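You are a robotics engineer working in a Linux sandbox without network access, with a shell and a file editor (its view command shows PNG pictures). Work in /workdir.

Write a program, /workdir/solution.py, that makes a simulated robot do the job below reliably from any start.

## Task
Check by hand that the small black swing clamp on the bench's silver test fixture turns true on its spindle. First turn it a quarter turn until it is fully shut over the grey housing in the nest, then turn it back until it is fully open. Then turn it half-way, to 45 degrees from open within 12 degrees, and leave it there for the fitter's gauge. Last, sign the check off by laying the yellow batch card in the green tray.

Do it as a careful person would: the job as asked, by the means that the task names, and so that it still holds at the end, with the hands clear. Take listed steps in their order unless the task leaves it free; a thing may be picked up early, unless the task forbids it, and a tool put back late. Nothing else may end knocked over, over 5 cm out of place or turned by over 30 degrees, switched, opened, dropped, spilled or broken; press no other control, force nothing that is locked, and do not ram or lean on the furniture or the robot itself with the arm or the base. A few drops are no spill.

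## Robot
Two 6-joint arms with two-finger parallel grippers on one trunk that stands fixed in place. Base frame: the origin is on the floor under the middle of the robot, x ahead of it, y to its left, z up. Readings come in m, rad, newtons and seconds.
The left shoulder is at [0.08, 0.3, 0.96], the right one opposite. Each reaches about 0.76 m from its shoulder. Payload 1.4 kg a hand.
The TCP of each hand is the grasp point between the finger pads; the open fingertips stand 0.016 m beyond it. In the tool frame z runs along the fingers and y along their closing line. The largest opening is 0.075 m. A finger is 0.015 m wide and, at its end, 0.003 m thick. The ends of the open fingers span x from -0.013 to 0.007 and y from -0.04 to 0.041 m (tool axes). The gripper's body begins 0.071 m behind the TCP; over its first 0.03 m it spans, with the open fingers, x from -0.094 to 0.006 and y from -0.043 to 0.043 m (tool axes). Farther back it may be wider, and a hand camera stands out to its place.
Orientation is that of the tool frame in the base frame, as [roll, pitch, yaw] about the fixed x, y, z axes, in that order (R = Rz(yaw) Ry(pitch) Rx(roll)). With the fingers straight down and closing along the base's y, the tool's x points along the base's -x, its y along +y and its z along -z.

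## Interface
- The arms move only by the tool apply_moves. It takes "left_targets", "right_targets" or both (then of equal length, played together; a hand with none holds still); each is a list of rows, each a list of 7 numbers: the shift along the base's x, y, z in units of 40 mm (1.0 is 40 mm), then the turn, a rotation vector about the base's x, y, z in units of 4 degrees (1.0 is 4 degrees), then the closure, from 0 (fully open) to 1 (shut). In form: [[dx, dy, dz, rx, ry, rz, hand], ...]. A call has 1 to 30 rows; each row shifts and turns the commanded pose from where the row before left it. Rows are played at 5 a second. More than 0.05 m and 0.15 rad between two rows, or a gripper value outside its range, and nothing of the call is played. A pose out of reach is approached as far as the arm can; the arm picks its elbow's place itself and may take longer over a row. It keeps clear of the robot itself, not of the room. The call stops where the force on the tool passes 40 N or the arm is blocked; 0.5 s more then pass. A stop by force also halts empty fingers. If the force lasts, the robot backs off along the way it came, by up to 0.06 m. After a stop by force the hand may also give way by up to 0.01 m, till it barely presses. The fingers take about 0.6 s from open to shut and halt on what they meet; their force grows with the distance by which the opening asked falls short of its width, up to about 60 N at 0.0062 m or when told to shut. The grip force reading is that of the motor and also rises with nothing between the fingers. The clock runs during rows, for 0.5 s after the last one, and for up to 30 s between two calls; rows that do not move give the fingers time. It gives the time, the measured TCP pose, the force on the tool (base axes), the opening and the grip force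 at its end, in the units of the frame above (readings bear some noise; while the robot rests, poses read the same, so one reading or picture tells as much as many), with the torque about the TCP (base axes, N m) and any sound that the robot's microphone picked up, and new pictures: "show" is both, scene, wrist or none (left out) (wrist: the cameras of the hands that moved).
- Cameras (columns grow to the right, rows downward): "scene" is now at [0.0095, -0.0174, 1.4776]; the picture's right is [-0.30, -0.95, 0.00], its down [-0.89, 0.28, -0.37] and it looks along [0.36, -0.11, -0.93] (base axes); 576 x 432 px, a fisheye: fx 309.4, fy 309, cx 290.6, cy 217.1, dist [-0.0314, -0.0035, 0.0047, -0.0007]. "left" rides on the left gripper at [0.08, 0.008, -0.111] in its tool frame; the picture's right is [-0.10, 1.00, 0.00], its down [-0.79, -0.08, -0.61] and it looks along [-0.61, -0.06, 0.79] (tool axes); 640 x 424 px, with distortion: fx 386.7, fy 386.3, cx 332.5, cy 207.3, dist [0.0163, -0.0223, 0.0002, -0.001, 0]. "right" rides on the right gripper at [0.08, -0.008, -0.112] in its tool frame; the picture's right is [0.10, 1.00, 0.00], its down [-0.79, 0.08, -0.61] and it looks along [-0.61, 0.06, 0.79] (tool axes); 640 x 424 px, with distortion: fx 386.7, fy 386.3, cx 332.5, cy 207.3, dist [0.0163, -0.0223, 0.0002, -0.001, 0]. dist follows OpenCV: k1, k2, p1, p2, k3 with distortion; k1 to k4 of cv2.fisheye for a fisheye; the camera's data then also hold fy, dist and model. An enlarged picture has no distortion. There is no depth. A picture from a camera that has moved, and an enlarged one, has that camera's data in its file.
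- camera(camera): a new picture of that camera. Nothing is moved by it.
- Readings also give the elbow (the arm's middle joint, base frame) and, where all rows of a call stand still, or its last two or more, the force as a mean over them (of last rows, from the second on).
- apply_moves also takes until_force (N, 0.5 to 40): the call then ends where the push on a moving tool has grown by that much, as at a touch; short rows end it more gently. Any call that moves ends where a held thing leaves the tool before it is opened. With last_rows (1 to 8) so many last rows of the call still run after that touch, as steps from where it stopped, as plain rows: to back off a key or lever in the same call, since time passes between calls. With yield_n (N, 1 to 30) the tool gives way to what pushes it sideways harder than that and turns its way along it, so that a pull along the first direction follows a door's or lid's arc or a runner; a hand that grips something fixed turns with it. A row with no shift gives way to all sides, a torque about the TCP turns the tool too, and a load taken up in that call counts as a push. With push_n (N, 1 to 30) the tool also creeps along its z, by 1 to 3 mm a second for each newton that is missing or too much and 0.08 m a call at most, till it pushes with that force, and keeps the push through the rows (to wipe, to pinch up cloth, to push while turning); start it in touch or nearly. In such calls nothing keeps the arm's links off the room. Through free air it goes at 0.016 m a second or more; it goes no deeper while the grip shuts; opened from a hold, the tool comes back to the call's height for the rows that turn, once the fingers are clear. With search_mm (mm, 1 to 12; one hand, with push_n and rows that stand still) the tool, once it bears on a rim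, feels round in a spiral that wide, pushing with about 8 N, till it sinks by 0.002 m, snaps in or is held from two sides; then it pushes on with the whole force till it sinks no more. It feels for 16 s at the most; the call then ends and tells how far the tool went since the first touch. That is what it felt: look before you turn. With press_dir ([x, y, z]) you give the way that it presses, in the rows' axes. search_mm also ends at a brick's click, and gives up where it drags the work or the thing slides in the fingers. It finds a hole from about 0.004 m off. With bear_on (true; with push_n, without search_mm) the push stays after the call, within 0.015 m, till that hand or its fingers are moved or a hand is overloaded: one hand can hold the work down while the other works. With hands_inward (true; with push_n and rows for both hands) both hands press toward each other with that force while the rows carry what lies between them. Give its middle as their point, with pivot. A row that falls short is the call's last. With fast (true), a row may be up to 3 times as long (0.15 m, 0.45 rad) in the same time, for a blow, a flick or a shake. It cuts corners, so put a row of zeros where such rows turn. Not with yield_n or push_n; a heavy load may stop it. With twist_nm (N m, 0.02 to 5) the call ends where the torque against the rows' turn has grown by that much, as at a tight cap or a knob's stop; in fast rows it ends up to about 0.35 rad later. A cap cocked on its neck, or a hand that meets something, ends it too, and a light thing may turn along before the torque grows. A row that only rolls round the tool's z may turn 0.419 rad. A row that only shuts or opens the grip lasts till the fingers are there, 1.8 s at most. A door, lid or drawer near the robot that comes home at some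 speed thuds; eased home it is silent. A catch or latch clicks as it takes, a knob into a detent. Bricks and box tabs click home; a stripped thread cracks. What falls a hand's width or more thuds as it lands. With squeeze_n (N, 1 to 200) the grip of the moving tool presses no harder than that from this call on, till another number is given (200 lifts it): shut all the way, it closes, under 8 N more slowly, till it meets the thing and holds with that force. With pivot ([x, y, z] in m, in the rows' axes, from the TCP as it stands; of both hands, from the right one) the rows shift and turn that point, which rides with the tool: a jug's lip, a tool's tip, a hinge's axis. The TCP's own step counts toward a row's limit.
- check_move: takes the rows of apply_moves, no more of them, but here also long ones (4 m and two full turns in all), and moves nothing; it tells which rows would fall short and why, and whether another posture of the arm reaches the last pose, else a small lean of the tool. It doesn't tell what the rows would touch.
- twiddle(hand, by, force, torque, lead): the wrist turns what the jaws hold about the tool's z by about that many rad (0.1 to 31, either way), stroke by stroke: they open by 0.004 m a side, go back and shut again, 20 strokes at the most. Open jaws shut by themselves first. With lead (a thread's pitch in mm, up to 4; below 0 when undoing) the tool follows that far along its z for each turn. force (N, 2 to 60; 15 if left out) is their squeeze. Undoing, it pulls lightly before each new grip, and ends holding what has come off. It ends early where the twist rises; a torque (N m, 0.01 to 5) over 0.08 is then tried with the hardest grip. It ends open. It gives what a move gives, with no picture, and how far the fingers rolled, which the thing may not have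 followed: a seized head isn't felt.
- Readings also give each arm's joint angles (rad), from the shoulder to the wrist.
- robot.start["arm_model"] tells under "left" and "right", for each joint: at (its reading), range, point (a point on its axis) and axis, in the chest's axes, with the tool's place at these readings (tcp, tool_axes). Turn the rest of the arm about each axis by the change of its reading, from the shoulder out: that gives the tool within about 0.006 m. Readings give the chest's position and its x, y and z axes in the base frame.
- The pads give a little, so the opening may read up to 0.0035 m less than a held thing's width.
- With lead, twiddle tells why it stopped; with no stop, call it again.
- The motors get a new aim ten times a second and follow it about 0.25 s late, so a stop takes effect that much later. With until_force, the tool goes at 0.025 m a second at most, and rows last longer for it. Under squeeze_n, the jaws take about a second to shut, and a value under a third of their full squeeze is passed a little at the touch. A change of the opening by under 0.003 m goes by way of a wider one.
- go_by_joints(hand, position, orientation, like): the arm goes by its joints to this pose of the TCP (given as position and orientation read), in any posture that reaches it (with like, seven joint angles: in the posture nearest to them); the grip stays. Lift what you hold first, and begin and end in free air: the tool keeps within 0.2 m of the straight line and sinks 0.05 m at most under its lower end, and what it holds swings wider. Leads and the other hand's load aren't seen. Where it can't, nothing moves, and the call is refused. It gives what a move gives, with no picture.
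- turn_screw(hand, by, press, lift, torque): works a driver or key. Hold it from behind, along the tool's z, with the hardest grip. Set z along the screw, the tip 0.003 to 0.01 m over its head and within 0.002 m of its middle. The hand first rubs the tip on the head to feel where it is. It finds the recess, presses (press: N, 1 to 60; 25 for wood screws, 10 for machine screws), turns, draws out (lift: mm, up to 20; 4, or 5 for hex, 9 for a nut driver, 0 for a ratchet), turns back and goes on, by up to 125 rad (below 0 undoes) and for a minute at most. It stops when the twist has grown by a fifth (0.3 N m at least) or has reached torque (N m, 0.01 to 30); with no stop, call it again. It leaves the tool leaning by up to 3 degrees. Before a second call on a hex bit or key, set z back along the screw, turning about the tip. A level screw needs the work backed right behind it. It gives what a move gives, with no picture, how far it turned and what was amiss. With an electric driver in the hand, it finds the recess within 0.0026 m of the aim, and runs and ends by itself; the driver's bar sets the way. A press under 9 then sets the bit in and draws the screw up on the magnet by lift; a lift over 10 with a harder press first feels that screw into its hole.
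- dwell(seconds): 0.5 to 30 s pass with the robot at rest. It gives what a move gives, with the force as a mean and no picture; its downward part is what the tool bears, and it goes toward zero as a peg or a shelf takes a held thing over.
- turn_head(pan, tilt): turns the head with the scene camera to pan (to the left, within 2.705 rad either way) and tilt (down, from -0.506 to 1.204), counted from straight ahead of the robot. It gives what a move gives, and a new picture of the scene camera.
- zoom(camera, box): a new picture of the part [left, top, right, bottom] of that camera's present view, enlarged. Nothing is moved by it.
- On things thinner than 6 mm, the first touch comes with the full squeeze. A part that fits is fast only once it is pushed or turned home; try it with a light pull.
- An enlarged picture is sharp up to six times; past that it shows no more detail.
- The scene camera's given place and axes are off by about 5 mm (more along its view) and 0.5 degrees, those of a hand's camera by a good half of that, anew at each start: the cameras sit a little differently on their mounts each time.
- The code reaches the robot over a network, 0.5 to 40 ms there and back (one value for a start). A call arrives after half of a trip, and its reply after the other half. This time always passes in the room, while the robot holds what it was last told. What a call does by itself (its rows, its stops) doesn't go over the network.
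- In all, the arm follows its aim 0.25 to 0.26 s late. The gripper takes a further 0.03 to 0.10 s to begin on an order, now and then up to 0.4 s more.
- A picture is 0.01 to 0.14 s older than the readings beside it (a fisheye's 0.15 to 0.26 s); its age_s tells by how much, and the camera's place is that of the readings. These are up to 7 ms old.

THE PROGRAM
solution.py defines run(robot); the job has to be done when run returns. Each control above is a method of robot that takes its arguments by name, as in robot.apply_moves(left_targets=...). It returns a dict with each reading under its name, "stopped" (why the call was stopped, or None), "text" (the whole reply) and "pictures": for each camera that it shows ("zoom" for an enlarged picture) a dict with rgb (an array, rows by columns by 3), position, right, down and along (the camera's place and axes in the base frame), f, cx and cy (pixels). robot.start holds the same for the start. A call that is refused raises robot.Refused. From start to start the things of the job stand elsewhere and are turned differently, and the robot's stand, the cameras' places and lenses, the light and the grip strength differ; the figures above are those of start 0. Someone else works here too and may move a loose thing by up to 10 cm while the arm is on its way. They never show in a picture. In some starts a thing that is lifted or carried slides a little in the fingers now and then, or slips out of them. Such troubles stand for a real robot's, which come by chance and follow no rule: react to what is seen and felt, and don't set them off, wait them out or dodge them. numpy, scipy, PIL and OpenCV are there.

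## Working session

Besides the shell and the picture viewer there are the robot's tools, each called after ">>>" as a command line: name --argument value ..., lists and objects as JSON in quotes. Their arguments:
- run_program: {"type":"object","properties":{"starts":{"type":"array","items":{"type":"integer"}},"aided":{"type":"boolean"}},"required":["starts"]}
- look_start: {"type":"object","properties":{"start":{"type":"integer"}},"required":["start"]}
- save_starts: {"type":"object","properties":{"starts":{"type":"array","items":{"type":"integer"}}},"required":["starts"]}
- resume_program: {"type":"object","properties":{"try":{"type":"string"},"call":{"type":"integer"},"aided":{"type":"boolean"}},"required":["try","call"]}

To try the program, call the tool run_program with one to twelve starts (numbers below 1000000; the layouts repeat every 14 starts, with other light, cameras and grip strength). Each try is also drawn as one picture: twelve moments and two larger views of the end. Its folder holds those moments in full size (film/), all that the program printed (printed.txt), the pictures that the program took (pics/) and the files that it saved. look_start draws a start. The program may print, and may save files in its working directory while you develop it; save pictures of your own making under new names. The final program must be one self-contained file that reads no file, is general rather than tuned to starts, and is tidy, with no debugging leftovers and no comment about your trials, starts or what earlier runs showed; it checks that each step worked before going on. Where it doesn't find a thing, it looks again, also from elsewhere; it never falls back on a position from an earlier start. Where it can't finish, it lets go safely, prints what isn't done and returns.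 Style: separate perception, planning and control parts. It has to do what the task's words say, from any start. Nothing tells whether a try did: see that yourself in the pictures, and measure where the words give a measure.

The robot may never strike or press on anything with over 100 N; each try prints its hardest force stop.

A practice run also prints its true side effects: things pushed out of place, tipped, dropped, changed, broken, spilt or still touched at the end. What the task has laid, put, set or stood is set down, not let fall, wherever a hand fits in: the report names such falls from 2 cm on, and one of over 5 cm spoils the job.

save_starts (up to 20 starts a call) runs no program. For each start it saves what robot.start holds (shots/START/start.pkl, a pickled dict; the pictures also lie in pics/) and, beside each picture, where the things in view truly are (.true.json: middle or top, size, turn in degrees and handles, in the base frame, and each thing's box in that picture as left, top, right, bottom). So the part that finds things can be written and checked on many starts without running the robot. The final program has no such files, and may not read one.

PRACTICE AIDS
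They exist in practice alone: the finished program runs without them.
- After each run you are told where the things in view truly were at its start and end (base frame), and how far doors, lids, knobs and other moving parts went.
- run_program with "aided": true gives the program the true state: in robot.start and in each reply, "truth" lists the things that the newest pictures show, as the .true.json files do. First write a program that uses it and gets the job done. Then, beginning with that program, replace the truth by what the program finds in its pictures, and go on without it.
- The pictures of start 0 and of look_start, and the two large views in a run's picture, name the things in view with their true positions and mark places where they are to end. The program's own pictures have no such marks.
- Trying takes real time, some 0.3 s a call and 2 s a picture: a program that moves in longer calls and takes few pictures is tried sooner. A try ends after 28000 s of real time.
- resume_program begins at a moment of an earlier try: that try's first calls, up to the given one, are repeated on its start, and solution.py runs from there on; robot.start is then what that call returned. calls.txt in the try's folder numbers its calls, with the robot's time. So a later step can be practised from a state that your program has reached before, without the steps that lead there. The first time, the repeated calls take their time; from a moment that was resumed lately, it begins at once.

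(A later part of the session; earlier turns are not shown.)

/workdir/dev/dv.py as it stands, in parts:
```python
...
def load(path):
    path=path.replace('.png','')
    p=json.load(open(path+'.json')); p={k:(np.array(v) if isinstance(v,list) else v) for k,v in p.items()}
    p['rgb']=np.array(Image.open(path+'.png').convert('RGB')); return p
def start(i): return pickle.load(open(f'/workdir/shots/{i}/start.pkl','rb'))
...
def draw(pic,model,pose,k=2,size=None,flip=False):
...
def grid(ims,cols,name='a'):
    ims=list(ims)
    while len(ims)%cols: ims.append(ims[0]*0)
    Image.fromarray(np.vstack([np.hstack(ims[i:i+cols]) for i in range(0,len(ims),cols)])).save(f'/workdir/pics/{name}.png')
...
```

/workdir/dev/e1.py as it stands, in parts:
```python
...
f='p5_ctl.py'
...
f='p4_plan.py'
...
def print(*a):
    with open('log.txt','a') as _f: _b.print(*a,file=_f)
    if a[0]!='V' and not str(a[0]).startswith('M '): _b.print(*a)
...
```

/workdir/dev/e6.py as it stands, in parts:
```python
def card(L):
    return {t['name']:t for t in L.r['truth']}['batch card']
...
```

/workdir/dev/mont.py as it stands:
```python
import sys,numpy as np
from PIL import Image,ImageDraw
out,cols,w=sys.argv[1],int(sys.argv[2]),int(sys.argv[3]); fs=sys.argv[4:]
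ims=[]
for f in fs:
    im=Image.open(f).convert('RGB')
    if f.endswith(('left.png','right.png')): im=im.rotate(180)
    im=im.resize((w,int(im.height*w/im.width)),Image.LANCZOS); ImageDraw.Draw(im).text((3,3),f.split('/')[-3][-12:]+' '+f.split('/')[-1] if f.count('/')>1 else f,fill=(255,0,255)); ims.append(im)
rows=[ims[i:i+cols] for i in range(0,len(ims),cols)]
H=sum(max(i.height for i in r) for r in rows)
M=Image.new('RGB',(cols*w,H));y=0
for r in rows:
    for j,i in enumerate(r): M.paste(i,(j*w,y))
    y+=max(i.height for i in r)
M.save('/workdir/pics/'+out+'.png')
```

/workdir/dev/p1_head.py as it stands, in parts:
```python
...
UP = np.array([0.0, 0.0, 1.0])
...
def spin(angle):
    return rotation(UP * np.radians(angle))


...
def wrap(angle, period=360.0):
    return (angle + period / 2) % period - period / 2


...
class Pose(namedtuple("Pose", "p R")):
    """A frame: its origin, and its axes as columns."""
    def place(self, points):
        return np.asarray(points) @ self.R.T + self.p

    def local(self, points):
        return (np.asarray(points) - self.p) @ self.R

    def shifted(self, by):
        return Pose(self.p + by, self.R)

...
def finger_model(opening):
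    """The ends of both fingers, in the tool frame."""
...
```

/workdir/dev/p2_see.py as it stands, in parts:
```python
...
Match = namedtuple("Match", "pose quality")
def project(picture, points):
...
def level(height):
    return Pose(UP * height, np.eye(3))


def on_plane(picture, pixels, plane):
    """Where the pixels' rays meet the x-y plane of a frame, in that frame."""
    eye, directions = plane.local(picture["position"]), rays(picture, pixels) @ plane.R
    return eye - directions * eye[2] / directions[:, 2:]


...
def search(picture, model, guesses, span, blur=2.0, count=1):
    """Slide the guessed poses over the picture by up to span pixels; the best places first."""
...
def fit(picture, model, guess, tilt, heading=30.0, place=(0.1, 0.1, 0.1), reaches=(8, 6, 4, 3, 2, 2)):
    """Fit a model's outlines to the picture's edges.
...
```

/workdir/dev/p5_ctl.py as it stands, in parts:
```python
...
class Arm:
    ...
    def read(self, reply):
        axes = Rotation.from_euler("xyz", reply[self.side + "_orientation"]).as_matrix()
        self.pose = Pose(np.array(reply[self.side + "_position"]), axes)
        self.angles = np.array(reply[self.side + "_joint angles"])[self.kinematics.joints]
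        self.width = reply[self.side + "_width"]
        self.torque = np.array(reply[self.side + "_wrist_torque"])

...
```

```bash
cd /workdir/runs && echo "=== 28"; grep -v "V tray " 022_start28/log.txt | cut -c1-185 | tail -24; echo "=== 29"; cat 022_start29/log.txt | cut -c1-150; echo "=== 26"; grep -v "plan_lay\|V tray " 022_start26/log.txt | cut -c1-150 | sed -n 22,40p
```

```text
=== 28
V plan_pick [inf None] q [] cpu1.0
V plan_lay [[[0.435, -0.227, 0.946] -40.358 0.026] [[-0.016, -0.014], [0.092, 0.051], [0.053, 0.116], [-0.056, 0.051]]] q [] cpu0.7
V plan_pick [-0.105 []] q [] cpu0.7
M 52 r travel<pinch [0.39, -0.295, 0.996] yaw-55 e [132, -304, 18] F [-2, -2, 0] Tz -0.02 w 0.05 el1.67     card [0.347, -0.015, 0.88] 117.0 0
M 56 r travel<pinch [0.26, 0.009, 0.98] yaw-4 e [1, 0, 2] F [0, -2, 1] Tz -0.01 w 0.05 el1.77     card [0.347, -0.015, 0.88] 117.0 0
M 58 r pinch<transfer [0.259, 0.009, 0.946] yaw-4 e [0, 0, 3] F [0, 1, 1] Tz 0.06 w 0.05 el1.84     card [0.347, -0.015, 0.88] 117.0 0
V find [(0.339 -0.009 0.870 h116.0 t5.0) [0.7, 1.9, 0.5] 0.592] q [0.59, 0.95, 0.95] cpu0.2
M 60 r reach<pinch [0.256, 0.014, 0.877] yaw-4 e [0, 0, 2] F [2, -1, 2] Tz 0.05 w 0.05 el1.89     card [0.347, -0.015, 0.88] 117.0 0
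V find [(0.348 -0.008 0.866 h115.6 t5.3) [0.7, 1.9, 0.5] 0.592] q [0.58, 0.93, 0.93] cpu0.2
V card_near (0.341 -0.013 0.882 h117.3 t0.0) q [0.93] cpu0.1
M 62 r reach<pinch [0.287, 0.016, 0.872] yaw-4 e [-2, 1, 2] F [-1, 3, 0] Tz -0.04 w 0.05 el1.95     card [0.347, -0.015, 0.88] 117.0 0
V find [(0.355 -0.004 0.866 h115.2 t5.5) [1.0, 2.1, 0.6] 0.660] q [0.66, 0.93, 0.93] cpu0.3
M 64 r reach<pinch [0.308, 0.015, 0.873] yaw-4 e [-2, -3, 2] F [-2, -3, 0] Tz -0.04 w 0.05 el1.95     card [0.347, -0.015, 0.88] 117.0 0
M 65 r reach<pinch [0.309, 0.02, 0.875] yaw-4 e [-1, -1, 4] F [-1, -5, 2] Tz -0.02 w 0.05 el1.93     card [0.347, -0.015, 0.88] 117.0 0
M 66 r reach<pinch [0.309, 0.02, 0.875] yaw-4 e [-1, 0, 5] F [0, -2, 2] Tz -0.02 w 0.05 el1.93     card [0.347, -0.015, 0.88] 117.0 0
M 67 r reach<pinch [0.308, 0.021, 0.873] yaw-4 e [0, 1, 5] F [0, -1, 1] Tz 0.04 w 0.05 el1.93     card [0.347, -0.015, 0.88] 117.0 0
M 72 r set_jaws<pinch [0.304, 0.019, 0.878] yaw-5 e [-5, -1, 11] F [-7, 3, 3] Tz 0.06 w 0.0107 el1.93     card [0.342, -0.015, 0.882] 117.0 3
M 74 r pinch<transfer [0.322, 0.016, 0.909] yaw-5 e [-57, -4, -43] F [0, -1, 2] Tz 0.02 w 0.0 el1.89  stopped in row 8 (right hand): the held thing left the tool; the commanded pose is 
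Trying again: the right arm was stopped: stopped in row 8 (right hand): the held thing left the tool; the commanded pose is now the measured one
M 75 r rest [0.322, 0.014, 0.994] yaw-6 e [0, -1, -10] F [1, -1, -2] Tz -0.01 w 0.0 el1.71     card [0.358, -0.019, 0.986] 112.0 25
M 80 r travel<rest [0.414, -0.338, 1.0] yaw-51 e [181, 169, -50] F [1, 1, -1] Tz 0.03 w 0.0 el1.66     card [0.401, -0.365, 0.967] 41.0 57
M 84 r travel<rest [0.235, -0.507, 1.043] yaw-48 e [2, -1, -6] F [1, 2, -1] Tz 0.08 w 0.0 el1.60     card [0.218, -0.488, 0.997] -46.0 89
V survey [None (0.338 -0.387 0.881 h67.0 t0.2) None] q [0.82] cpu0.7
Stopped, as the card or the tray cannot be found. Not done: shut the clamp, open the clamp, set the clamp half-way, lay the card in the tray.
=== 29
M 2 l rest<withdraw [0.296, 0.247, 0.999] yaw157 e [0, 0, -5] F [0, 0, -3] Tz -0.02 w 0.0749 el1.68     card [0.435, 0.176, 0.88] -143.0 0
M 6 l travel<rest [0.233, 0.505, 1.046] yaw51 e [-1, -2, -3] F [0, -1, -2] Tz 0.01 w 0.0749 el1.59     card [0.435, 0.176, 0.88] -143.0 0
M 8 r rest<withdraw [0.294, -0.377, 1.001] yaw-161 e [1, 1, -3] F [0, 0, -2] Tz 0.01 w 0.0749 el1.67     card [0.435, 0.176, 0.88] -143.0 0
M 11 r travel<rest [0.233, -0.504, 1.045] yaw-50 e [0, 2, -4] F [0, 0, -2] Tz 0.01 w 0.0749 el1.59     card [0.435, 0.176, 0.88] -143.0 0
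V survey [None None None] q [] cpu0.2
Stopped, as no card is seen lying on the bench. Not done: shut the clamp, open the clamp, set the clamp half-way, lay the card in the tray.
=== 26
M 42 l press<slide [0.454, 0.096, 0.901] yaw-32 e [1, -2, 3] F [1, -2, 1] Tz 0.06 w 0.0 el1.34     card [0.448, 0.089, 0.88] 58.0 0
M 42 l press<slide [0.454, 0.097, 0.898] yaw-32 e [1, -1, 4] F [0, -1, 1] Tz 0.06 w 0.0 el1.35     card [0.448, 0.089, 0.88] 58.0 0
M 43 l press<slide [0.454, 0.097, 0.895] yaw-32 e [1, -1, 5] F [1, -1, 2] Tz 0.01 w 0.0 el1.37     card [0.448, 0.089, 0.88] 58.0 0
M 44 l press<slide [0.454, 0.097, 0.895] yaw-32 e [1, -1, 9] F [4, -1, 4] Tz 0.04 w 0.0 el1.37     card [0.448, 0.089, 0.88] 58.0 0
M 45 l press<slide [0.454, 0.097, 0.894] yaw-32 e [1, -1, 12] F [3, -3, 7] Tz 0.02 w 0.0 el1.38     card [0.448, 0.089, 0.88] 58.0 0
V card_near (0.447 0.083 0.884 h58.4 t0.1) q [0.8] cpu0.1
M 47 l drag<slide [0.433, 0.094, 0.894] yaw-29 e [20, -4, 12] F [4, -2, 4] Tz -0.04 w 0.0 el1.59     card [0.432, 0.087, 0.88] 58.0 0
V card_near (0.431 0.082 0.884 h58.0 t0.1) q [0.72] cpu0.1
M 50 l drag<slide [0.395, 0.092, 0.894] yaw-30 e [21, -7, 12] F [6, 0, 4] Tz -0.07 w 0.0 el1.77     card [0.399, 0.085, 0.88] 57.0 0
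V card_near (0.398 0.080 0.884 h57.2 t0.1) q [0.64] cpu0.1
M 52 l drag<slide [0.355, 0.095, 0.894] yaw-30 e [22, -8, 12] F [4, -1, 4] Tz -0.04 w 0.0 el1.93     card [0.364, 0.085, 0.88] 57.0 0
V card_near (0.363 0.080 0.884 h56.6 t0.1) q [0.62] cpu0.1
M 53 l drag<slide [0.338, 0.096, 0.894] yaw-31 e [20, -9, 12] F [5, -2, 3] Tz -0.01 w 0.0 el2.00     card [0.349, 0.087, 0.88] 57.0 0
V card_near (0.347 0.082 0.884 h56.6 t0.1) q [0.64] cpu0.1
M 55 l drag<slide [0.34, 0.097, 0.894] yaw-30 e [2, 0, 12] F [-3, 2, 6] Tz 0.06 w 0.0 el1.92     card [0.349, 0.087, 0.88] 57.0 0
M 57 l slide [0.337, 0.098, 0.926] yaw-31 e [-1, 2, -6] F [0, -1, -2] Tz 0.0 w 0.0 el1.79     card [0.348, 0.087, 0.88] 57.0 0
M 58 l rest [0.338, 0.098, 0.999] yaw-31 e [-1, 2, -5] F [-1, 0, -2] Tz -0.02 w 0.0 el1.52     card [0.348, 0.087, 0.88] 57.0 0
M 64 l travel<rest [0.234, 0.507, 1.047] yaw51 e [1, 1, -2] F [2, 2, 1] Tz -0.03 w 0.0 el1.58     card [0.348, 0.087, 0.88] 57.0 0
V survey [(0.347 0.082 0.884 h56.6 t0.1) (0.393 -0.252 0.884 h91.3 t0.2) (0.319 0.082 0.884 h0.0 t0.0)] q [0.85] cpu0.4
```

```bash
cd /workdir/runs && ls 022_start29/pics | head -20 | tr '\n' ' '; echo; grep -v "plan_lay\|V tray " 022_start26/log.txt | cut -c1-150 | sed -n 41,52p; grep "V find" 022_start26/log.txt | tail -8;  grep "V find" 022_start20/log.txt; echo; grep -n "tray\|held" 022_start22/log.txt | cut -c1-130 | sed -n 5,32p; ls 022_start26/pics | grep -v json | tr '\n' ' ' | cut -c1-900
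```

```text
000_left.json 000_left.png 000_right.json 000_right.png 000_scene.json 000_scene.png 006_scene.json 006_scene.png 008_scene.json 008_scene.png 009_scene.json 009_scene.png 011_scene.json 011_scene.png 012_scene.json 012_scene.png 014_scene.json 014_scene.png 015_scene.json 015_scene.png 
V plan_pick [-0.045 []] q [] cpu0.8
V plan_pick [0.006 [[0.001, -0.04, 0.0]]] q [] cpu0.7
M 71 l travel<pinch [0.366, 0.302, 0.99] yaw51 e [105, 240, 10] F [4, -2, 3] Tz 0.02 w 0.0496 el1.85     card [0.348, 0.087, 0.88] 57.0 0
M 75 l travel<pinch [0.262, 0.061, 0.98] yaw4 e [2, -1, 0] F [1, 1, 2] Tz -0.03 w 0.0496 el2.10     card [0.348, 0.087, 0.88] 57.0 0
M 76 l pinch<transfer [0.262, 0.06, 0.946] yaw4 e [1, -2, 1] F [0, 0, 1] Tz -0.01 w 0.0496 el2.18     card [0.348, 0.087, 0.88] 57.0 0
V find [(0.367 0.090 0.868 h56.2 t1.1) [-3.7, 0.1, -0.8] 0.680] q [0.44, 1.0, 0.72] cpu0.3
M 79 l reach<pinch [0.279, 0.07, 0.876] yaw4 e [-1, -3, 2] F [-3, 0, 2] Tz 0.0 w 0.0496 el2.37     card [0.348, 0.087, 0.88] 57.0 0
V find [(0.377 0.080 0.867 h56.8 t1.6) [-3.7, 0.1, -0.8] 0.680] q [0.4, 1.0, 0.92] cpu0.2
V card_near (0.347 0.082 0.884 h56.6 t0.1) q [0.91] cpu0.1
M 81 l reach<pinch [0.315, 0.065, 0.874] yaw5 e [-1, 2, 2] F [-2, 3, 2] Tz 0.05 w 0.0496 el2.33     card [0.348, 0.087, 0.88] 57.0 0
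M 82 l reach<pinch [0.316, 0.058, 0.875] yaw4 e [0, 1, 3] F [0, 2, 1] Tz 0.02 w 0.0496 el2.31     card [0.348, 0.087, 0.88] 57.0 0
V find [None [-3.7, 0.1, -0.8] 0.680] q [0.56, 1.0, 0.82] cpu0.3
V find [(0.371 0.088 0.865 h56.3 t0.9) [-3.7, 0.1, -0.8] 0.680] q [0.27, 1.0, 0.71] cpu0.2
V find [None [-3.7, 0.1, -0.8] 0.680] q [0.46, 1.0, 0.92] cpu0.3
V find [(0.370 0.089 0.867 h56.1 t0.8) [-3.7, 0.1, -0.8] 0.680] q [0.24, 1.0, 0.7] cpu0.3
V find [None [-3.7, 0.1, -0.8] 0.680] q [0.45, 1.0, 0.91] cpu0.3
V find [(0.371 0.088 0.865 h56.1 t0.8) [-3.7, 0.1, -0.8] 0.680] q [0.28, 1.0, 0.72] cpu0.3
V find [None [-3.7, 0.1, -0.8] 0.680] q [0.44, 1.0, 0.91] cpu0.2
V find [(0.371 0.089 0.866 h56.3 t0.8) [-3.7, 0.1, -0.8] 0.680] q [0.25, 1.0, 0.7] cpu0.3
V find [None [-3.7, 0.1, -0.8] 0.680] q [0.44, 1.0, 0.91] cpu0.4
V find [(0.444 0.127 0.882 h74.7 t2.1) [0.8, 0.9, 3.9] 0.669] q [1.0, 0.56] cpu0.2
V find [(0.443 0.127 0.881 h74.8 t2.0) [0.8, 0.9, 3.9] 0.669] q [0.99, 0.55] cpu0.2
V find [(0.339 0.145 0.873 h76.6 t0.8) [0.8, 0.9, 3.9] 0.669] q [0.47, 0.83, 0.84] cpu0.3
V find [None [0.8, 0.9, 3.9] 0.669] q [0.43, 0.91, 0.9] cpu0.3
V find [(0.338 0.140 0.873 h76.9 t0.7) [0.8, 0.9, 3.9] 0.669] q [0.48, 0.84, 0.85] cpu0.3
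V find [None [0.8, 0.9, 3.9] 0.669] q [0.44, 0.89, 0.92] cpu0.3
V find [(0.340 0.144 0.872 h77.2 t0.3) [0.8, 0.9, 3.9] 0.669] q [0.46, 0.84, 0.84] cpu0.2
V find [None [0.8, 0.9, 3.9] 0.669] q [0.38, 0.88, 0.83] cpu0.4
V find [(0.330 0.121 0.875 h76.7 t1.1) [0.8, 0.9, 3.9] 0.669] q [0.46, 0.84, 0.84] cpu0.3
V find [(0.332 0.119 0.874 h77.4 t1.3) [0.8, 0.9, 3.9] 0.669] q [0.39, 0.99, 0.99] cpu0.3
V find [(0.333 0.122 0.876 h76.8 t1.3) [0.8, 0.9, 3.9] 0.669] q [0.63, 0.99, 0.99] cpu0.3

55:V tray (0.433 -0.158 0.894 h111.3 t0.2) q [0.99, 0.99] cpu0.1
56:V tray_has_moved False q [] cpu0.0
60:V held_card (0.458 -0.184 0.952 h90.2 t26.0) q [0.72] cpu0.1
61:V tray (0.433 -0.158 0.894 h111.6 t0.2) q [0.83, 0.83] cpu0.1
62:V tray_has_moved False q [] cpu0.0
66:V held_card (0.402 -0.140 1.007 h88.4 t23.0) q [0.88] cpu0.1
67:V tray (0.434 -0.158 0.894 h111.2 t0.1) q [0.79, 0.78] cpu0.1
68:V tray_has_moved False q [] cpu0.0
72:V held_card (0.446 -0.168 0.979 h100.4 t28.8) q [0.66] cpu0.1
73:V tray (0.434 -0.158 0.894 h111.0 t0.1) q [0.62, 0.63] cpu0.1
74:V tray_has_moved False q [] cpu0.0
78:V held_card (0.405 -0.145 0.998 h88.0 t24.3) q [0.85] cpu0.1
79:V tray (0.433 -0.158 0.894 h111.3 t0.3) q [0.8, 0.81] cpu0.1
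80:V tray_has_moved False q [] cpu0.0
84:V held_card (0.452 -0.166 0.977 h100.3 t28.7) q [0.65] cpu0.1
85:V tray (0.434 -0.158 0.894 h110.9 t0.0) q [0.64, 0.64] cpu0.2
86:V tray_has_moved False q [] cpu0.0
90:V tray (0.434 -0.158 0.894 h110.9 t0.0) q [0.64] cpu0.1
96:Trying again: the hand does not get over the tray
100:V tray (0.433 -0.157 0.894 h111.4 t0.2) q [0.99] cpu0.1
127:V tray (0.433 -0.157 0.894 h111.2 t0.2) q [0.99] cpu0.1
145:V held_card (0.411 0.088 0.967 h118.4 t23.6) q [0.88] cpu0.1
146:V tray (0.433 -0.158 0.894 h111.4 t0.2) q [0.99, 0.99] cpu0.2
147:V tray_has_moved False q [] cpu0.0
151:V held_card (0.427 -0.169 0.996 h96.9 t29.7) q [0.74] cpu0.1
152:V tray None q [0.42] cpu0.1
153:V tray_has_moved False q [] cpu0.0
161:V tray (0.433 -0.157 0.894 h111.3 t0.2) q [0.99] cpu0.1
000_left.png 000_right.png 000_scene.png 004_scene.png 006_scene.png 007_zoom.png 008_scene.png 009_zoom.png 012_left.png 014_left.png 018_scene.png 019_zoom.png 022_left.png 024_left.png 026_left.png 034_zoom.png 037_zoom.png 039_zoom.png 041_zoom.png 044_zoom.png 051_scene.png 052_zoom.png 058_left.png 060_left.png 061_zoom.png 065_left.png 072_scene.png 073_zoom.png 079_left.png 081_left.png 082_zoom.png 086_left.png 092_scene.png 093_zoom.png 098_left.png 100_left.png 101_zoom.png 105_left.png 111_scene.png 112_zoom.png 117_left.png 119_left.png 125_scene.png 126_zoom.png 131_left.png 133_left.png 134_zoom.png 137_left.png 143_scene.png 144_zoom.png 149_left.png 151_left.png 152_zoom.png 155_left.png 161_scene.png 162_zoom.png 166_left.png 169_left.png 174_scene.png 175_zoom.png 179_left.png 182_left.png 187_scene.png 188_zoom.png 192_left.png 194_left.png 200_scene.png 201_zoom.png 
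```

```bash
cd /workdir && python3 dev/mont.py pics/a.png 3 520 runs/022_start29/pics/008_scene.png runs/022_start29/pics/000_scene.png runs/022_start22/pics/008_scene.png runs/022_start26/pics/058_left.png runs/022_start26/pics/060_left.png runs/022_start26/pics/065_left.png; grep "V survey" runs/022_start22/log.txt | head -3; python3 - <<'EOF'
import cv2,numpy as np
from PIL import Image
im=np.array(Image.open('/workdir/runs/022_start29/pics/008_scene.png').convert('RGB'))
print(im.mean((0,1)))
EOF
```

```text
V survey [(0.432 0.089 0.894 h137.8 t0.0) (0.433 -0.157 0.894 h111.3 t0.2) (0.317 0.089 0.894 h0.0 t0.0)] q [0.99] cpu0.5
V survey [(0.432 0.089 0.894 h137.8 t0.0) (0.433 -0.157 0.894 h111.3 t0.2) (0.317 0.089 0.894 h0.0 t0.0)] q [0.99] cpu0.4
V survey [(0.352 0.088 0.894 h138.0 t0.0) (0.433 -0.157 0.894 h111.3 t0.2) (0.317 0.088 0.894 h0.0 t0.0)] q [0.99] cpu0.4
[105.38882459 136.70410156 151.97141445]Traceback (most recent call last):
  File "/workdir/dev/mont.py", line 15, in <module>
    M.save('/workdir/pics/'+out+'.png')
    ~~~~~~^^^^^^^^^^^^^^^^^^^^^^^^^^^^^
    fp = builtins.open(filename, "w+b")
FileNotFoundError: [Errno 2] No such file or directory: '/workdir/pics/pics/a.png.png'
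```

View /workdir/pics/a.png

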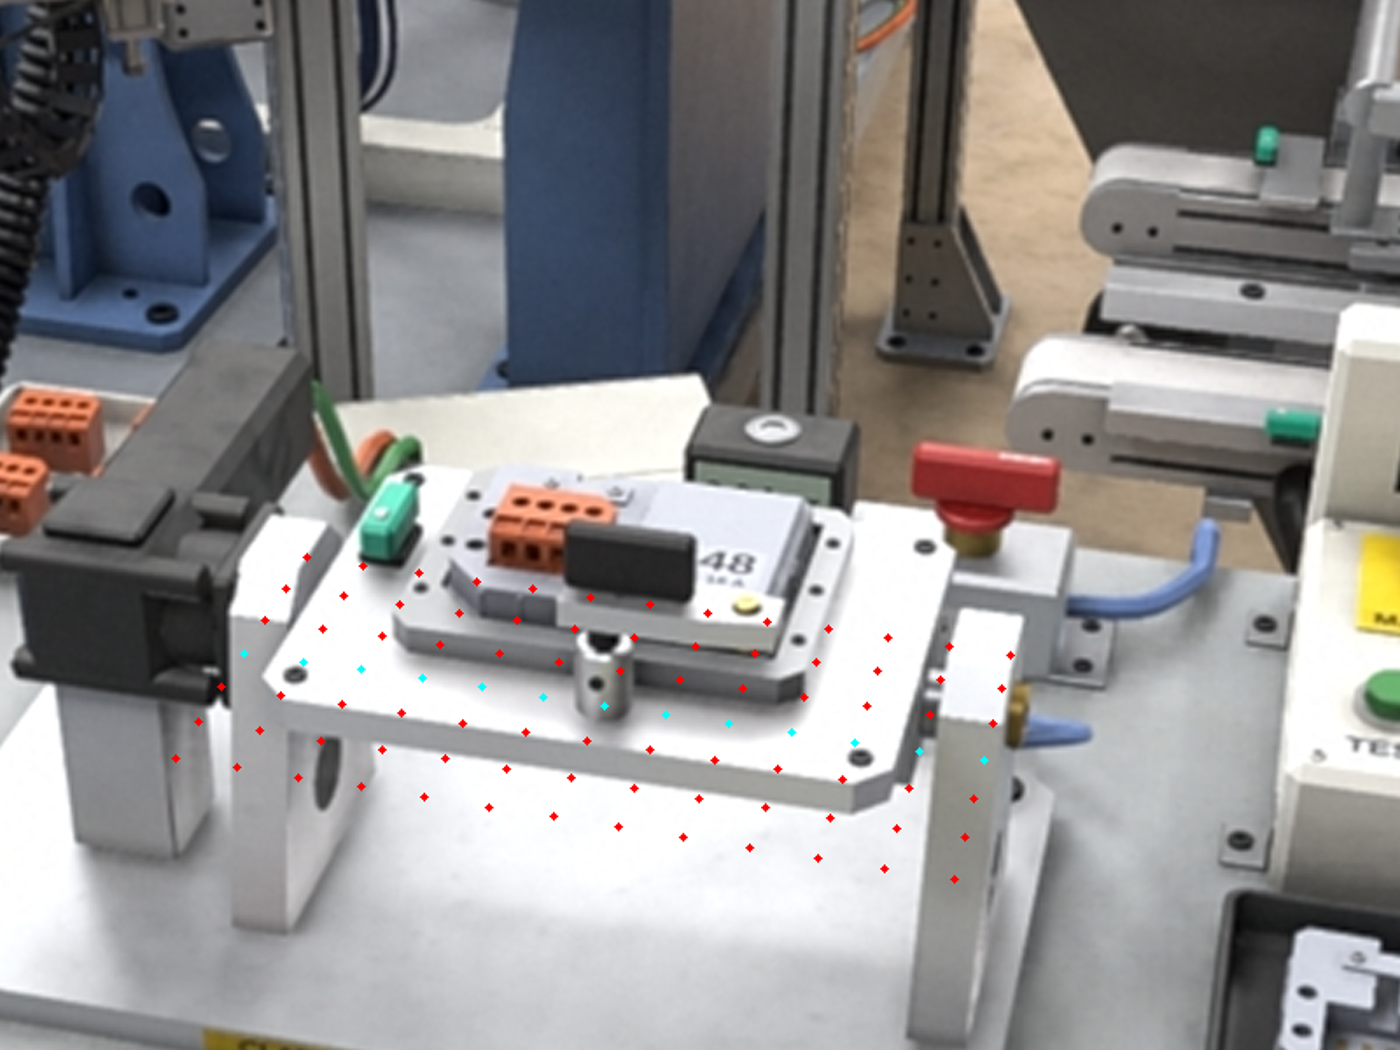

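```bash
cd /workdir && python3 dev/mont.py a 3 520 runs/022_start29/pics/008_scene.png runs/022_start29/pics/000_left.png runs/022_start22/pics/008_scene.png runs/022_start26/pics/058_left.png runs/022_start26/pics/060_left.png runs/022_start26/pics/065_left.png
```

```text
(no output)
```

View /workdir/pics/a.png

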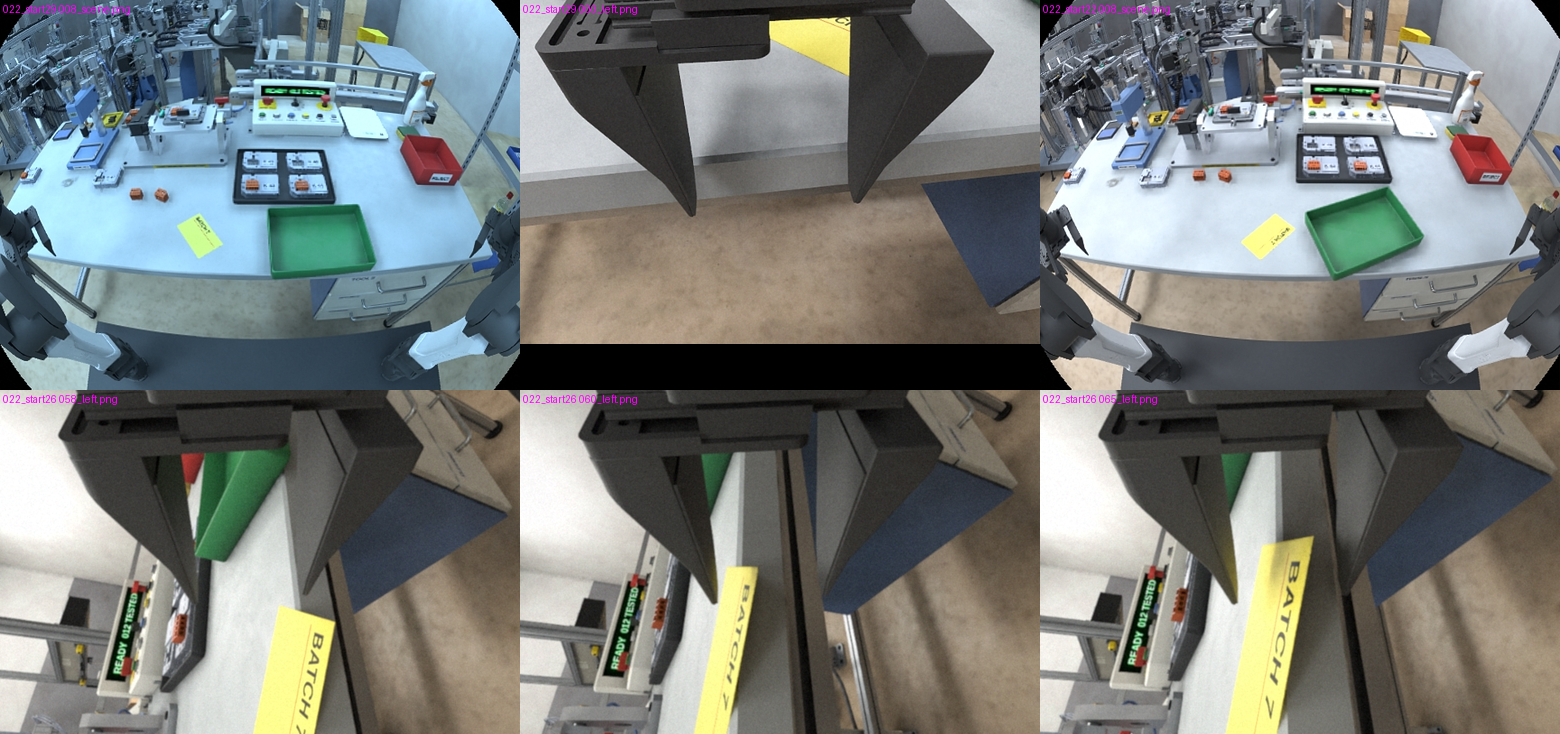

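```bash
cd /workdir && cat > dev/t12.py <<'EOF'
from dv import *
import re,os
def pinch_pics(d):
    "triples (wrist picture before, head zoom) at the pinch"
    fs=sorted(f for f in os.listdir(d+'/pics') if f.endswith('.png'))
    out=[]
    for a,b,c in zip(fs,fs[1:],fs[2:]):
        if re.search('left|right',a) and re.search('left|right',b) and 'zoom' in c and int(c[:3])==int(b[:3])+1 and int(a[:3])>0:
            out.append((d+'/pics/'+a,d+'/pics/'+b,d+'/pics/'+c))
    return out
if __name__=='__main__':
    ims=[]
    for d in sorted(glob.glob('/workdir/runs/022_*'))+sorted(glob.glob('/workdir/runs/020_*')):
        p=pinch_pics(d)
        if p:
            print(d[-10:],len(p),p[0][2][-12:]); im=np.array(Image.open(p[0][2]).convert('RGB')); im=cv2.resize(im,(330,330)); cv2.putText(im,d[-7:],(3,14),0,.5,(255,0,255)); ims.append(im)
    grid(ims,5)
EOF
cd dev && python3 t12.py
```

```text
22_start20 1 100_zoom.png
22_start22 2 051_zoom.png
22_start23 1 075_zoom.png
22_start24 1 053_zoom.png
22_start26 5 061_zoom.png
22_start27 1 053_zoom.png
22_start28 1 048_zoom.png
22_start30 1 085_zoom.png
22_start31 1 064_zoom.png
20_start13 1 191_zoom.png
020_start5 1 244_zoom.png
020_start8 1 204_zoom.png
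020_start9 1 182_zoom.png
```

View /workdir/pics/a.png

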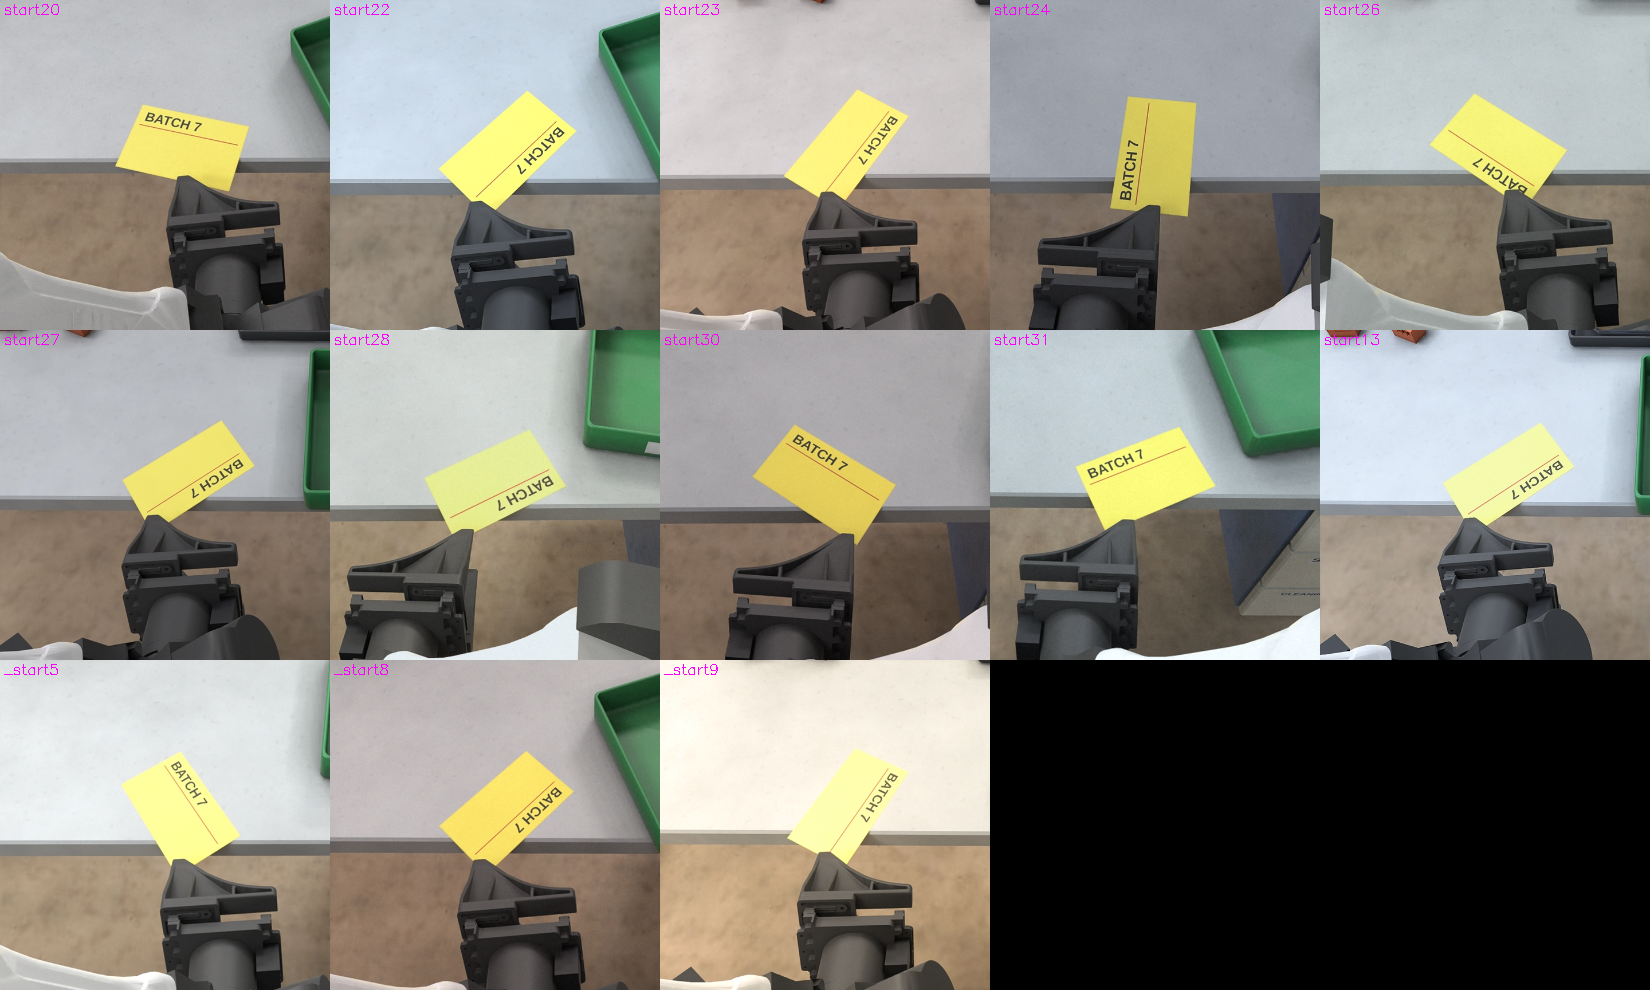

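```bash
cd /workdir/dev && cat > t13.py <<'EOF'
from t12 import *
def campose(p): return Pose(np.array(p['position']),np.c_[p['right'],p['down'],p['along']])
s0=start(0); MOUNT={}
for side in('left','right'):
    h=tcp(s0,side); c=campose(s0['pictures'][side]); MOUNT[side]=Pose(h.local(c.p),h.R.T@c.R)
def hand_of(p,side):
    c=campose(p); R=c.R@MOUNT[side].R.T; R=Rotation.from_matrix(R).as_matrix(); return Pose(c.p-R@MOUNT[side].p,R)
def parse(l): 
    m=re.search(r'\((\S+) (\S+) (\S+) h(\S+) t(\S+)\)',l); v=list(map(float,m.groups())); return Pose(np.array(v[:3]),spin(v[3]))
ims=[]
for d in sorted(glob.glob('/workdir/runs/022_*'))+sorted(glob.glob('/workdir/runs/020_*')):
    P=pinch_pics(d)
    if not P: continue
    L=open(d+('/log.txt' if '022' in d else '/printed.txt')).read().splitlines()
    idx=[i for i,l in enumerate(L) if l.startswith('V card_near') and L[i-1].startswith('V find')]
    for (a,b,c),i in list(zip(P,idx))[:2]:
        side='left' if 'left' in b else 'right'
        pb,pc=load(b),load(c); hand=hand_of(pb,side); seen=parse(L[i-1]); card=parse(L[i])
        first=parse([l for l in L[:i-1] if l.startswith('V find')][-1])
        nxt=[l for l in L[i:] if l.startswith('V find')][0]
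        exp=hand.shifted(card.p-seen.p)
        model=[max(finger_model(0.05),key=lambda part:hand.place(part[1])[:,2].mean())]
        g=search(pc,model,[exp],60,blur=1.5)[0]
        tip=model[0][1][[0,2]].mean(0)
        z=exp.place(tip)[2]; q=on_plane(pc,project(pc,g.place(tip)),level(z))[0]+UP*z
        g=exp.shifted(q-exp.place(tip))
        m=fit(pc,model,g,tilt=0.1,heading=3,place=(0.01,0.01,0.0001),reaches=(4,3,2))
        dv=m.pose.place(tip)-exp.place(tip)
        # card in the hand's frame by head camera
        print(d[-7:],side[0],'q%.2f'%m.quality,'head-based card',np.round((seen.p-dv)*1e3),'1st',np.round((first.p-seen.p+dv)*1e3),'2nd',np.round(dv*1e3),'3rd',None if 'None' in nxt else np.round((parse(nxt).p-seen.p+dv)*1e3),'hdg',round(wrap(seen.heading-card.heading,180),1))
        if len(ims)<15: ims.append(draw(pc,model,m.pose,2,(300,260)))
grid(ims,5)
EOF
python3 t13.py
```

```text
start20 l q0.63 head-based card [354. 127. 874.] 1st [-24.  -6.   1.] 2nd [-22.  -8.   0.] 3rd [-21.  -5.   2.] hdg -0.1
start22 l q0.52 head-based card [392.  82. 874.] 1st [-26.   8.   2.] 2nd [-24.   5.   0.] 3rd [-24.   4.   0.] hdg 0.1
start22 l q0.50 head-based card [386.  81. 874.] 1st [-24.   7.   1.] 2nd [-23.   4.  -0.] 3rd [-23.   4.  -1.] hdg 0.1
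start23 l q0.58 head-based card [369. 175. 879.] 1st [-18.  -7.   2.] 2nd [-20.  -3.   0.] 3rd [-18.  -2.   3.] hdg 0.4
start24 r q0.56 head-based card [359.   0. 876.] 1st [-3. -4.  1.] 2nd [-1. -3. -0.] 3rd [ 1. -3. -0.] hdg -1.0
start26 l q0.56 head-based card [388.  90. 867.] 1st [-21.  -0.   1.] 2nd [-11. -10.  -0.] 3rd None hdg 0.2
start26 l q0.58 head-based card [388.  93. 867.] 1st [-18.  -4.  -0.] 2nd [-11. -14.  -0.] 3rd None hdg 0.5
start27 l q0.67 head-based card [369. 161. 883.] 1st [-20.   5.  -0.] 2nd [-20.   6.  -0.] 3rd [-20.   7.   1.] hdg -0.5
start28 r q0.56 head-based card [344. -10. 866.] 1st [-5.  1.  4.] 2nd [ 4.  2. -0.] 3rd [11.  6. -0.] hdg -1.7
start30 r q0.58 head-based card [348. -14. 866.] 1st [-7. -2.  2.] 2nd [-4. -3. -0.] 3rd [-1. -3.  4.] hdg 0.1
start31 r q0.56 head-based card [339. -88. 877.] 1st [-1.  1.  2.] 2nd [-1. -3.  0.] 3rd [3. 0. 0.] hdg -1.5
start13 l q0.63 head-based card [371. 173. 883.] 1st [-18.   8.   1.] 2nd [-19.   7.  -0.] 3rd [-17.   9.   1.] hdg -0.2
_start5 l q0.57 head-based card [393. 102. 878.] 1st [-22.   4.   2.] 2nd [-22.   2.  -0.] 3rd [-22.   1.  -2.] hdg 0.1
_start8 l q0.55 head-based card [391.  83. 875.] 1st [-23.   4.   2.] 2nd [-22.   2.  -0.] 3rd [-22.   1.  -1.] hdg 0.2
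_start9 l q0.60 head-based card [366. 173. 880.] 1st [-19.  -6.   2.] 2nd [-20.  -3.   0.] 3rd [-18.  -2.   3.] hdg 0.6
```

View /workdir/pics/a.png

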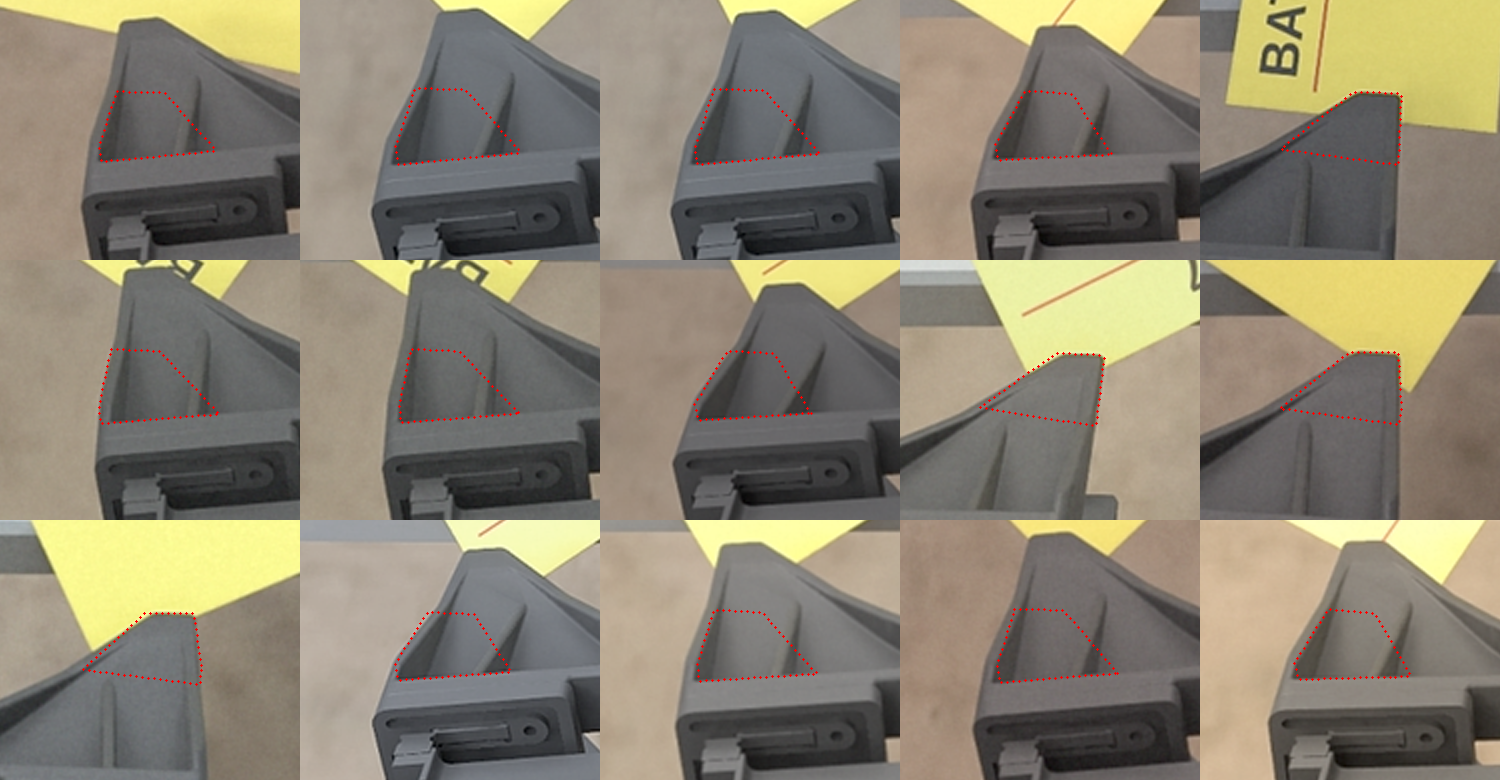

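```bash
cd /workdir/dev && python3 - <<'EOF'
s=open('t13.py').read()
s=s.replace("""        g=search(pc,model,[exp],60,blur=1.5)[0]""","""        cover=np.array([(x,y,z) for x in(-.04,.02) for y in model[0][1][0,1]+np.array([-.002,.01])*np.sign(model[0][1][0,1]) for z in(-.005,-.03)])
        g=search(pc,model+[('silver',cover)],[exp],60,blur=1.5)[0]""")
s=s.replace("m=fit(pc,model,g,tilt=0.1,heading=3,place=(0.01,0.01,0.0001),reaches=(4,3,2))","m=Match(g,0)")
s=s.replace("draw(pc,model,","draw(pc,model+[('silver',cover)],")
open('t13.py','w').write(s)
EOF
python3 t13.py; grep -n "held_card\|carry<\|plan_lay" ../runs/022_start22/log.txt | sed -n 5,24p | cut -c1-170
```

```text
start20 l q0.00 head-based card [332. 127. 874.] 1st [-2. -6.  1.] 2nd [ 0. -8.  0.] 3rd [ 1. -5.  2.] hdg -0.1
start22 l q0.00 head-based card [370.  86. 874.] 1st [-4.  4.  2.] 2nd [-2.  1.  0.] 3rd [-2. -0.  0.] hdg 0.1
start22 l q0.00 head-based card [364.  85. 874.] 1st [-2.  3.  1.] 2nd [-1. -0.  0.] 3rd [-1. -0. -1.] hdg 0.1
start23 l q0.00 head-based card [349. 175. 879.] 1st [ 2. -7.  2.] 2nd [-0. -3.  0.] 3rd [ 2. -2.  3.] hdg 0.4
start24 r q0.00 head-based card [360.  -1. 876.] 1st [-4. -3.  1.] 2nd [-2. -2.  0.] 3rd [-0. -2.  0.] hdg -1.0
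start26 l q0.00 head-based card [366.  94. 867.] 1st [ 1. -4.  1.] 2nd [ 11. -14.   0.] 3rd None hdg 0.2
start26 l q0.00 head-based card [366.  93. 867.] 1st [ 4. -4.  0.] 2nd [ 11. -14.   0.] 3rd None hdg 0.5
start27 l q0.00 head-based card [349. 168. 883.] 1st [-0. -2.  0.] 2nd [-0. -1.  0.] 3rd [-0. -0.  1.] hdg -0.5
start28 r q0.00 head-based card [344. -10. 866.] 1st [-5.  1.  4.] 2nd [4. 2. 0.] 3rd [11.  6.  0.] hdg -1.7
start30 r q0.00 head-based card [348. -14. 866.] 1st [-7. -2.  2.] 2nd [-4. -3.  0.] 3rd [-1. -3.  4.] hdg 0.1
start31 r q0.00 head-based card [339. -88. 877.] 1st [-1.  1.  2.] 2nd [-1. -3.  0.] 3rd [ 3. -0.  0.] hdg -1.5
start13 l q0.00 head-based card [383. 171. 883.] 1st [-30.  10.   1.] 2nd [-31.   9.   0.] 3rd [-29.  11.   1.] hdg -0.2
_start5 l q0.00 head-based card [373. 103. 878.] 1st [-2.  3.  2.] 2nd [-2.  1.  0.] 3rd [-2. -0. -2.] hdg 0.1
_start8 l q0.00 head-based card [370.  85. 875.] 1st [-2.  2.  2.] 2nd [-1. -0.  0.] 3rd [-1. -1. -1.] hdg 0.2
_start9 l q0.00 head-based card [346. 175. 880.] 1st [ 1. -8.  2.] 2nd [ 0. -5.  0.] 3rd [ 2. -4.  3.] hdg 0.6
58:M 78 l carry<transfer [0.381, 0.104, 0.991] yaw4 e [-2, 0, -5] F [1, -1, -2] Tz 0.05 w 0.0 el2.25     card [0.422, 0.081, 0.977] 133.0 23
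59:M 82 l carry<transfer [0.423, -0.118, 0.995] yaw-42 e [-3, 0, -1] F [-5, 7, -1] Tz -0.01 w 0.0 el1.79     card [0.432, -0.172, 0.981] 87.0 26
60:V held_card (0.458 -0.184 0.952 h90.2 t26.0) q [0.72] cpu0.1
63:V plan_lay [[[0.394, -0.092, 0.953] -41.795 0.020] [[0.001, 0.032], [-0.088, 0.122], [-0.034, 0.175], [0.055, 0.085]]] q [] cpu0.6
64:M 84 l carry<transfer [0.423, -0.118, 1.0] yaw-42 e [-2, -1, -8] F [-2, 1, -2] Tz 0.05 w 0.0 el1.76     card [0.432, -0.172, 0.984] 87.0 27
65:M 85 l carry<transfer [0.394, -0.095, 1.003] yaw-42 e [1, -3, -5] F [3, -3, -1] Tz 0.0 w 0.0 el2.00     card [0.407, -0.147, 0.992] 88.0 23
66:V held_card (0.402 -0.140 1.007 h88.4 t23.0) q [0.88] cpu0.1
69:V plan_lay [[[0.41, -0.126, 0.94] -25.720 0.024] [[0.003, -0.02], [-0.091, 0.066], [-0.04, 0.122], [0.054, 0.036]]] q [] cpu0.7
70:M 87 l carry<transfer [0.394, -0.095, 1.003] yaw-42 e [1, -3, -5] F [2, -4, 1] Tz 0.0 w 0.0 el2.00     card [0.407, -0.147, 0.992] 88.0 23
71:M 89 l carry<transfer [0.41, -0.126, 0.998] yaw-26 e [0, 0, 3] F [-2, 5, -1] Tz -0.03 w 0.0 el1.58     card [0.433, -0.172, 0.982] 103.0 28
72:V held_card (0.446 -0.168 0.979 h100.4 t28.8) q [0.66] cpu0.1
75:V plan_lay [[[0.402, -0.095, 0.944] -41.675 0.023] [[0.01, 0.007], [-0.089, 0.086], [-0.042, 0.145], [0.057, 0.067]]] q [] cpu0.7
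76:M 90 l carry<transfer [0.411, -0.127, 1.002] yaw-26 e [1, -1, 3] F [0, 2, -1] Tz -0.1 w 0.0 el1.57     card [0.434, -0.173, 0.985] 103.0 27
77:M 92 l carry<transfer [0.4, -0.099, 0.995] yaw-42 e [-2, -4, -4] F [0, -1, -1] Tz -0.02 w 0.0 el1.96     card [0.41, -0.152, 0.982] 88.0 24
78:V held_card (0.405 -0.145 0.998 h88.0 t24.3) q [0.85] cpu0.1
81:V plan_lay [[[0.415, -0.125, 0.94] -25.741 0.024] [[-0.0, -0.021], [-0.095, 0.064], [-0.044, 0.121], [0.05, 0.036]]] q [] cpu0.8
82:M 94 l carry<transfer [0.4, -0.099, 0.995] yaw-42 e [-2, -4, -4] F [1, -2, 0] Tz -0.01 w 0.0 el1.96     card [0.41, -0.152, 0.983] 88.0 24
83:M 96 l carry<transfer [0.414, -0.125, 0.997] yaw-26 e [0, 0, 2] F [-3, 7, -1] Tz -0.08 w 0.0 el1.58     card [0.438, -0.17, 0.981] 103.0 27
84:V held_card (0.452 -0.166 0.977 h100.3 t28.7) q [0.65] cpu0.1
87:V plan_lay [[[0.398, -0.097, 0.944] -41.666 0.021] [[0.012, 0.009], [-0.088, 0.087], [-0.041, 0.147], [0.059, 0.069]]] q [] cpu0.8
```

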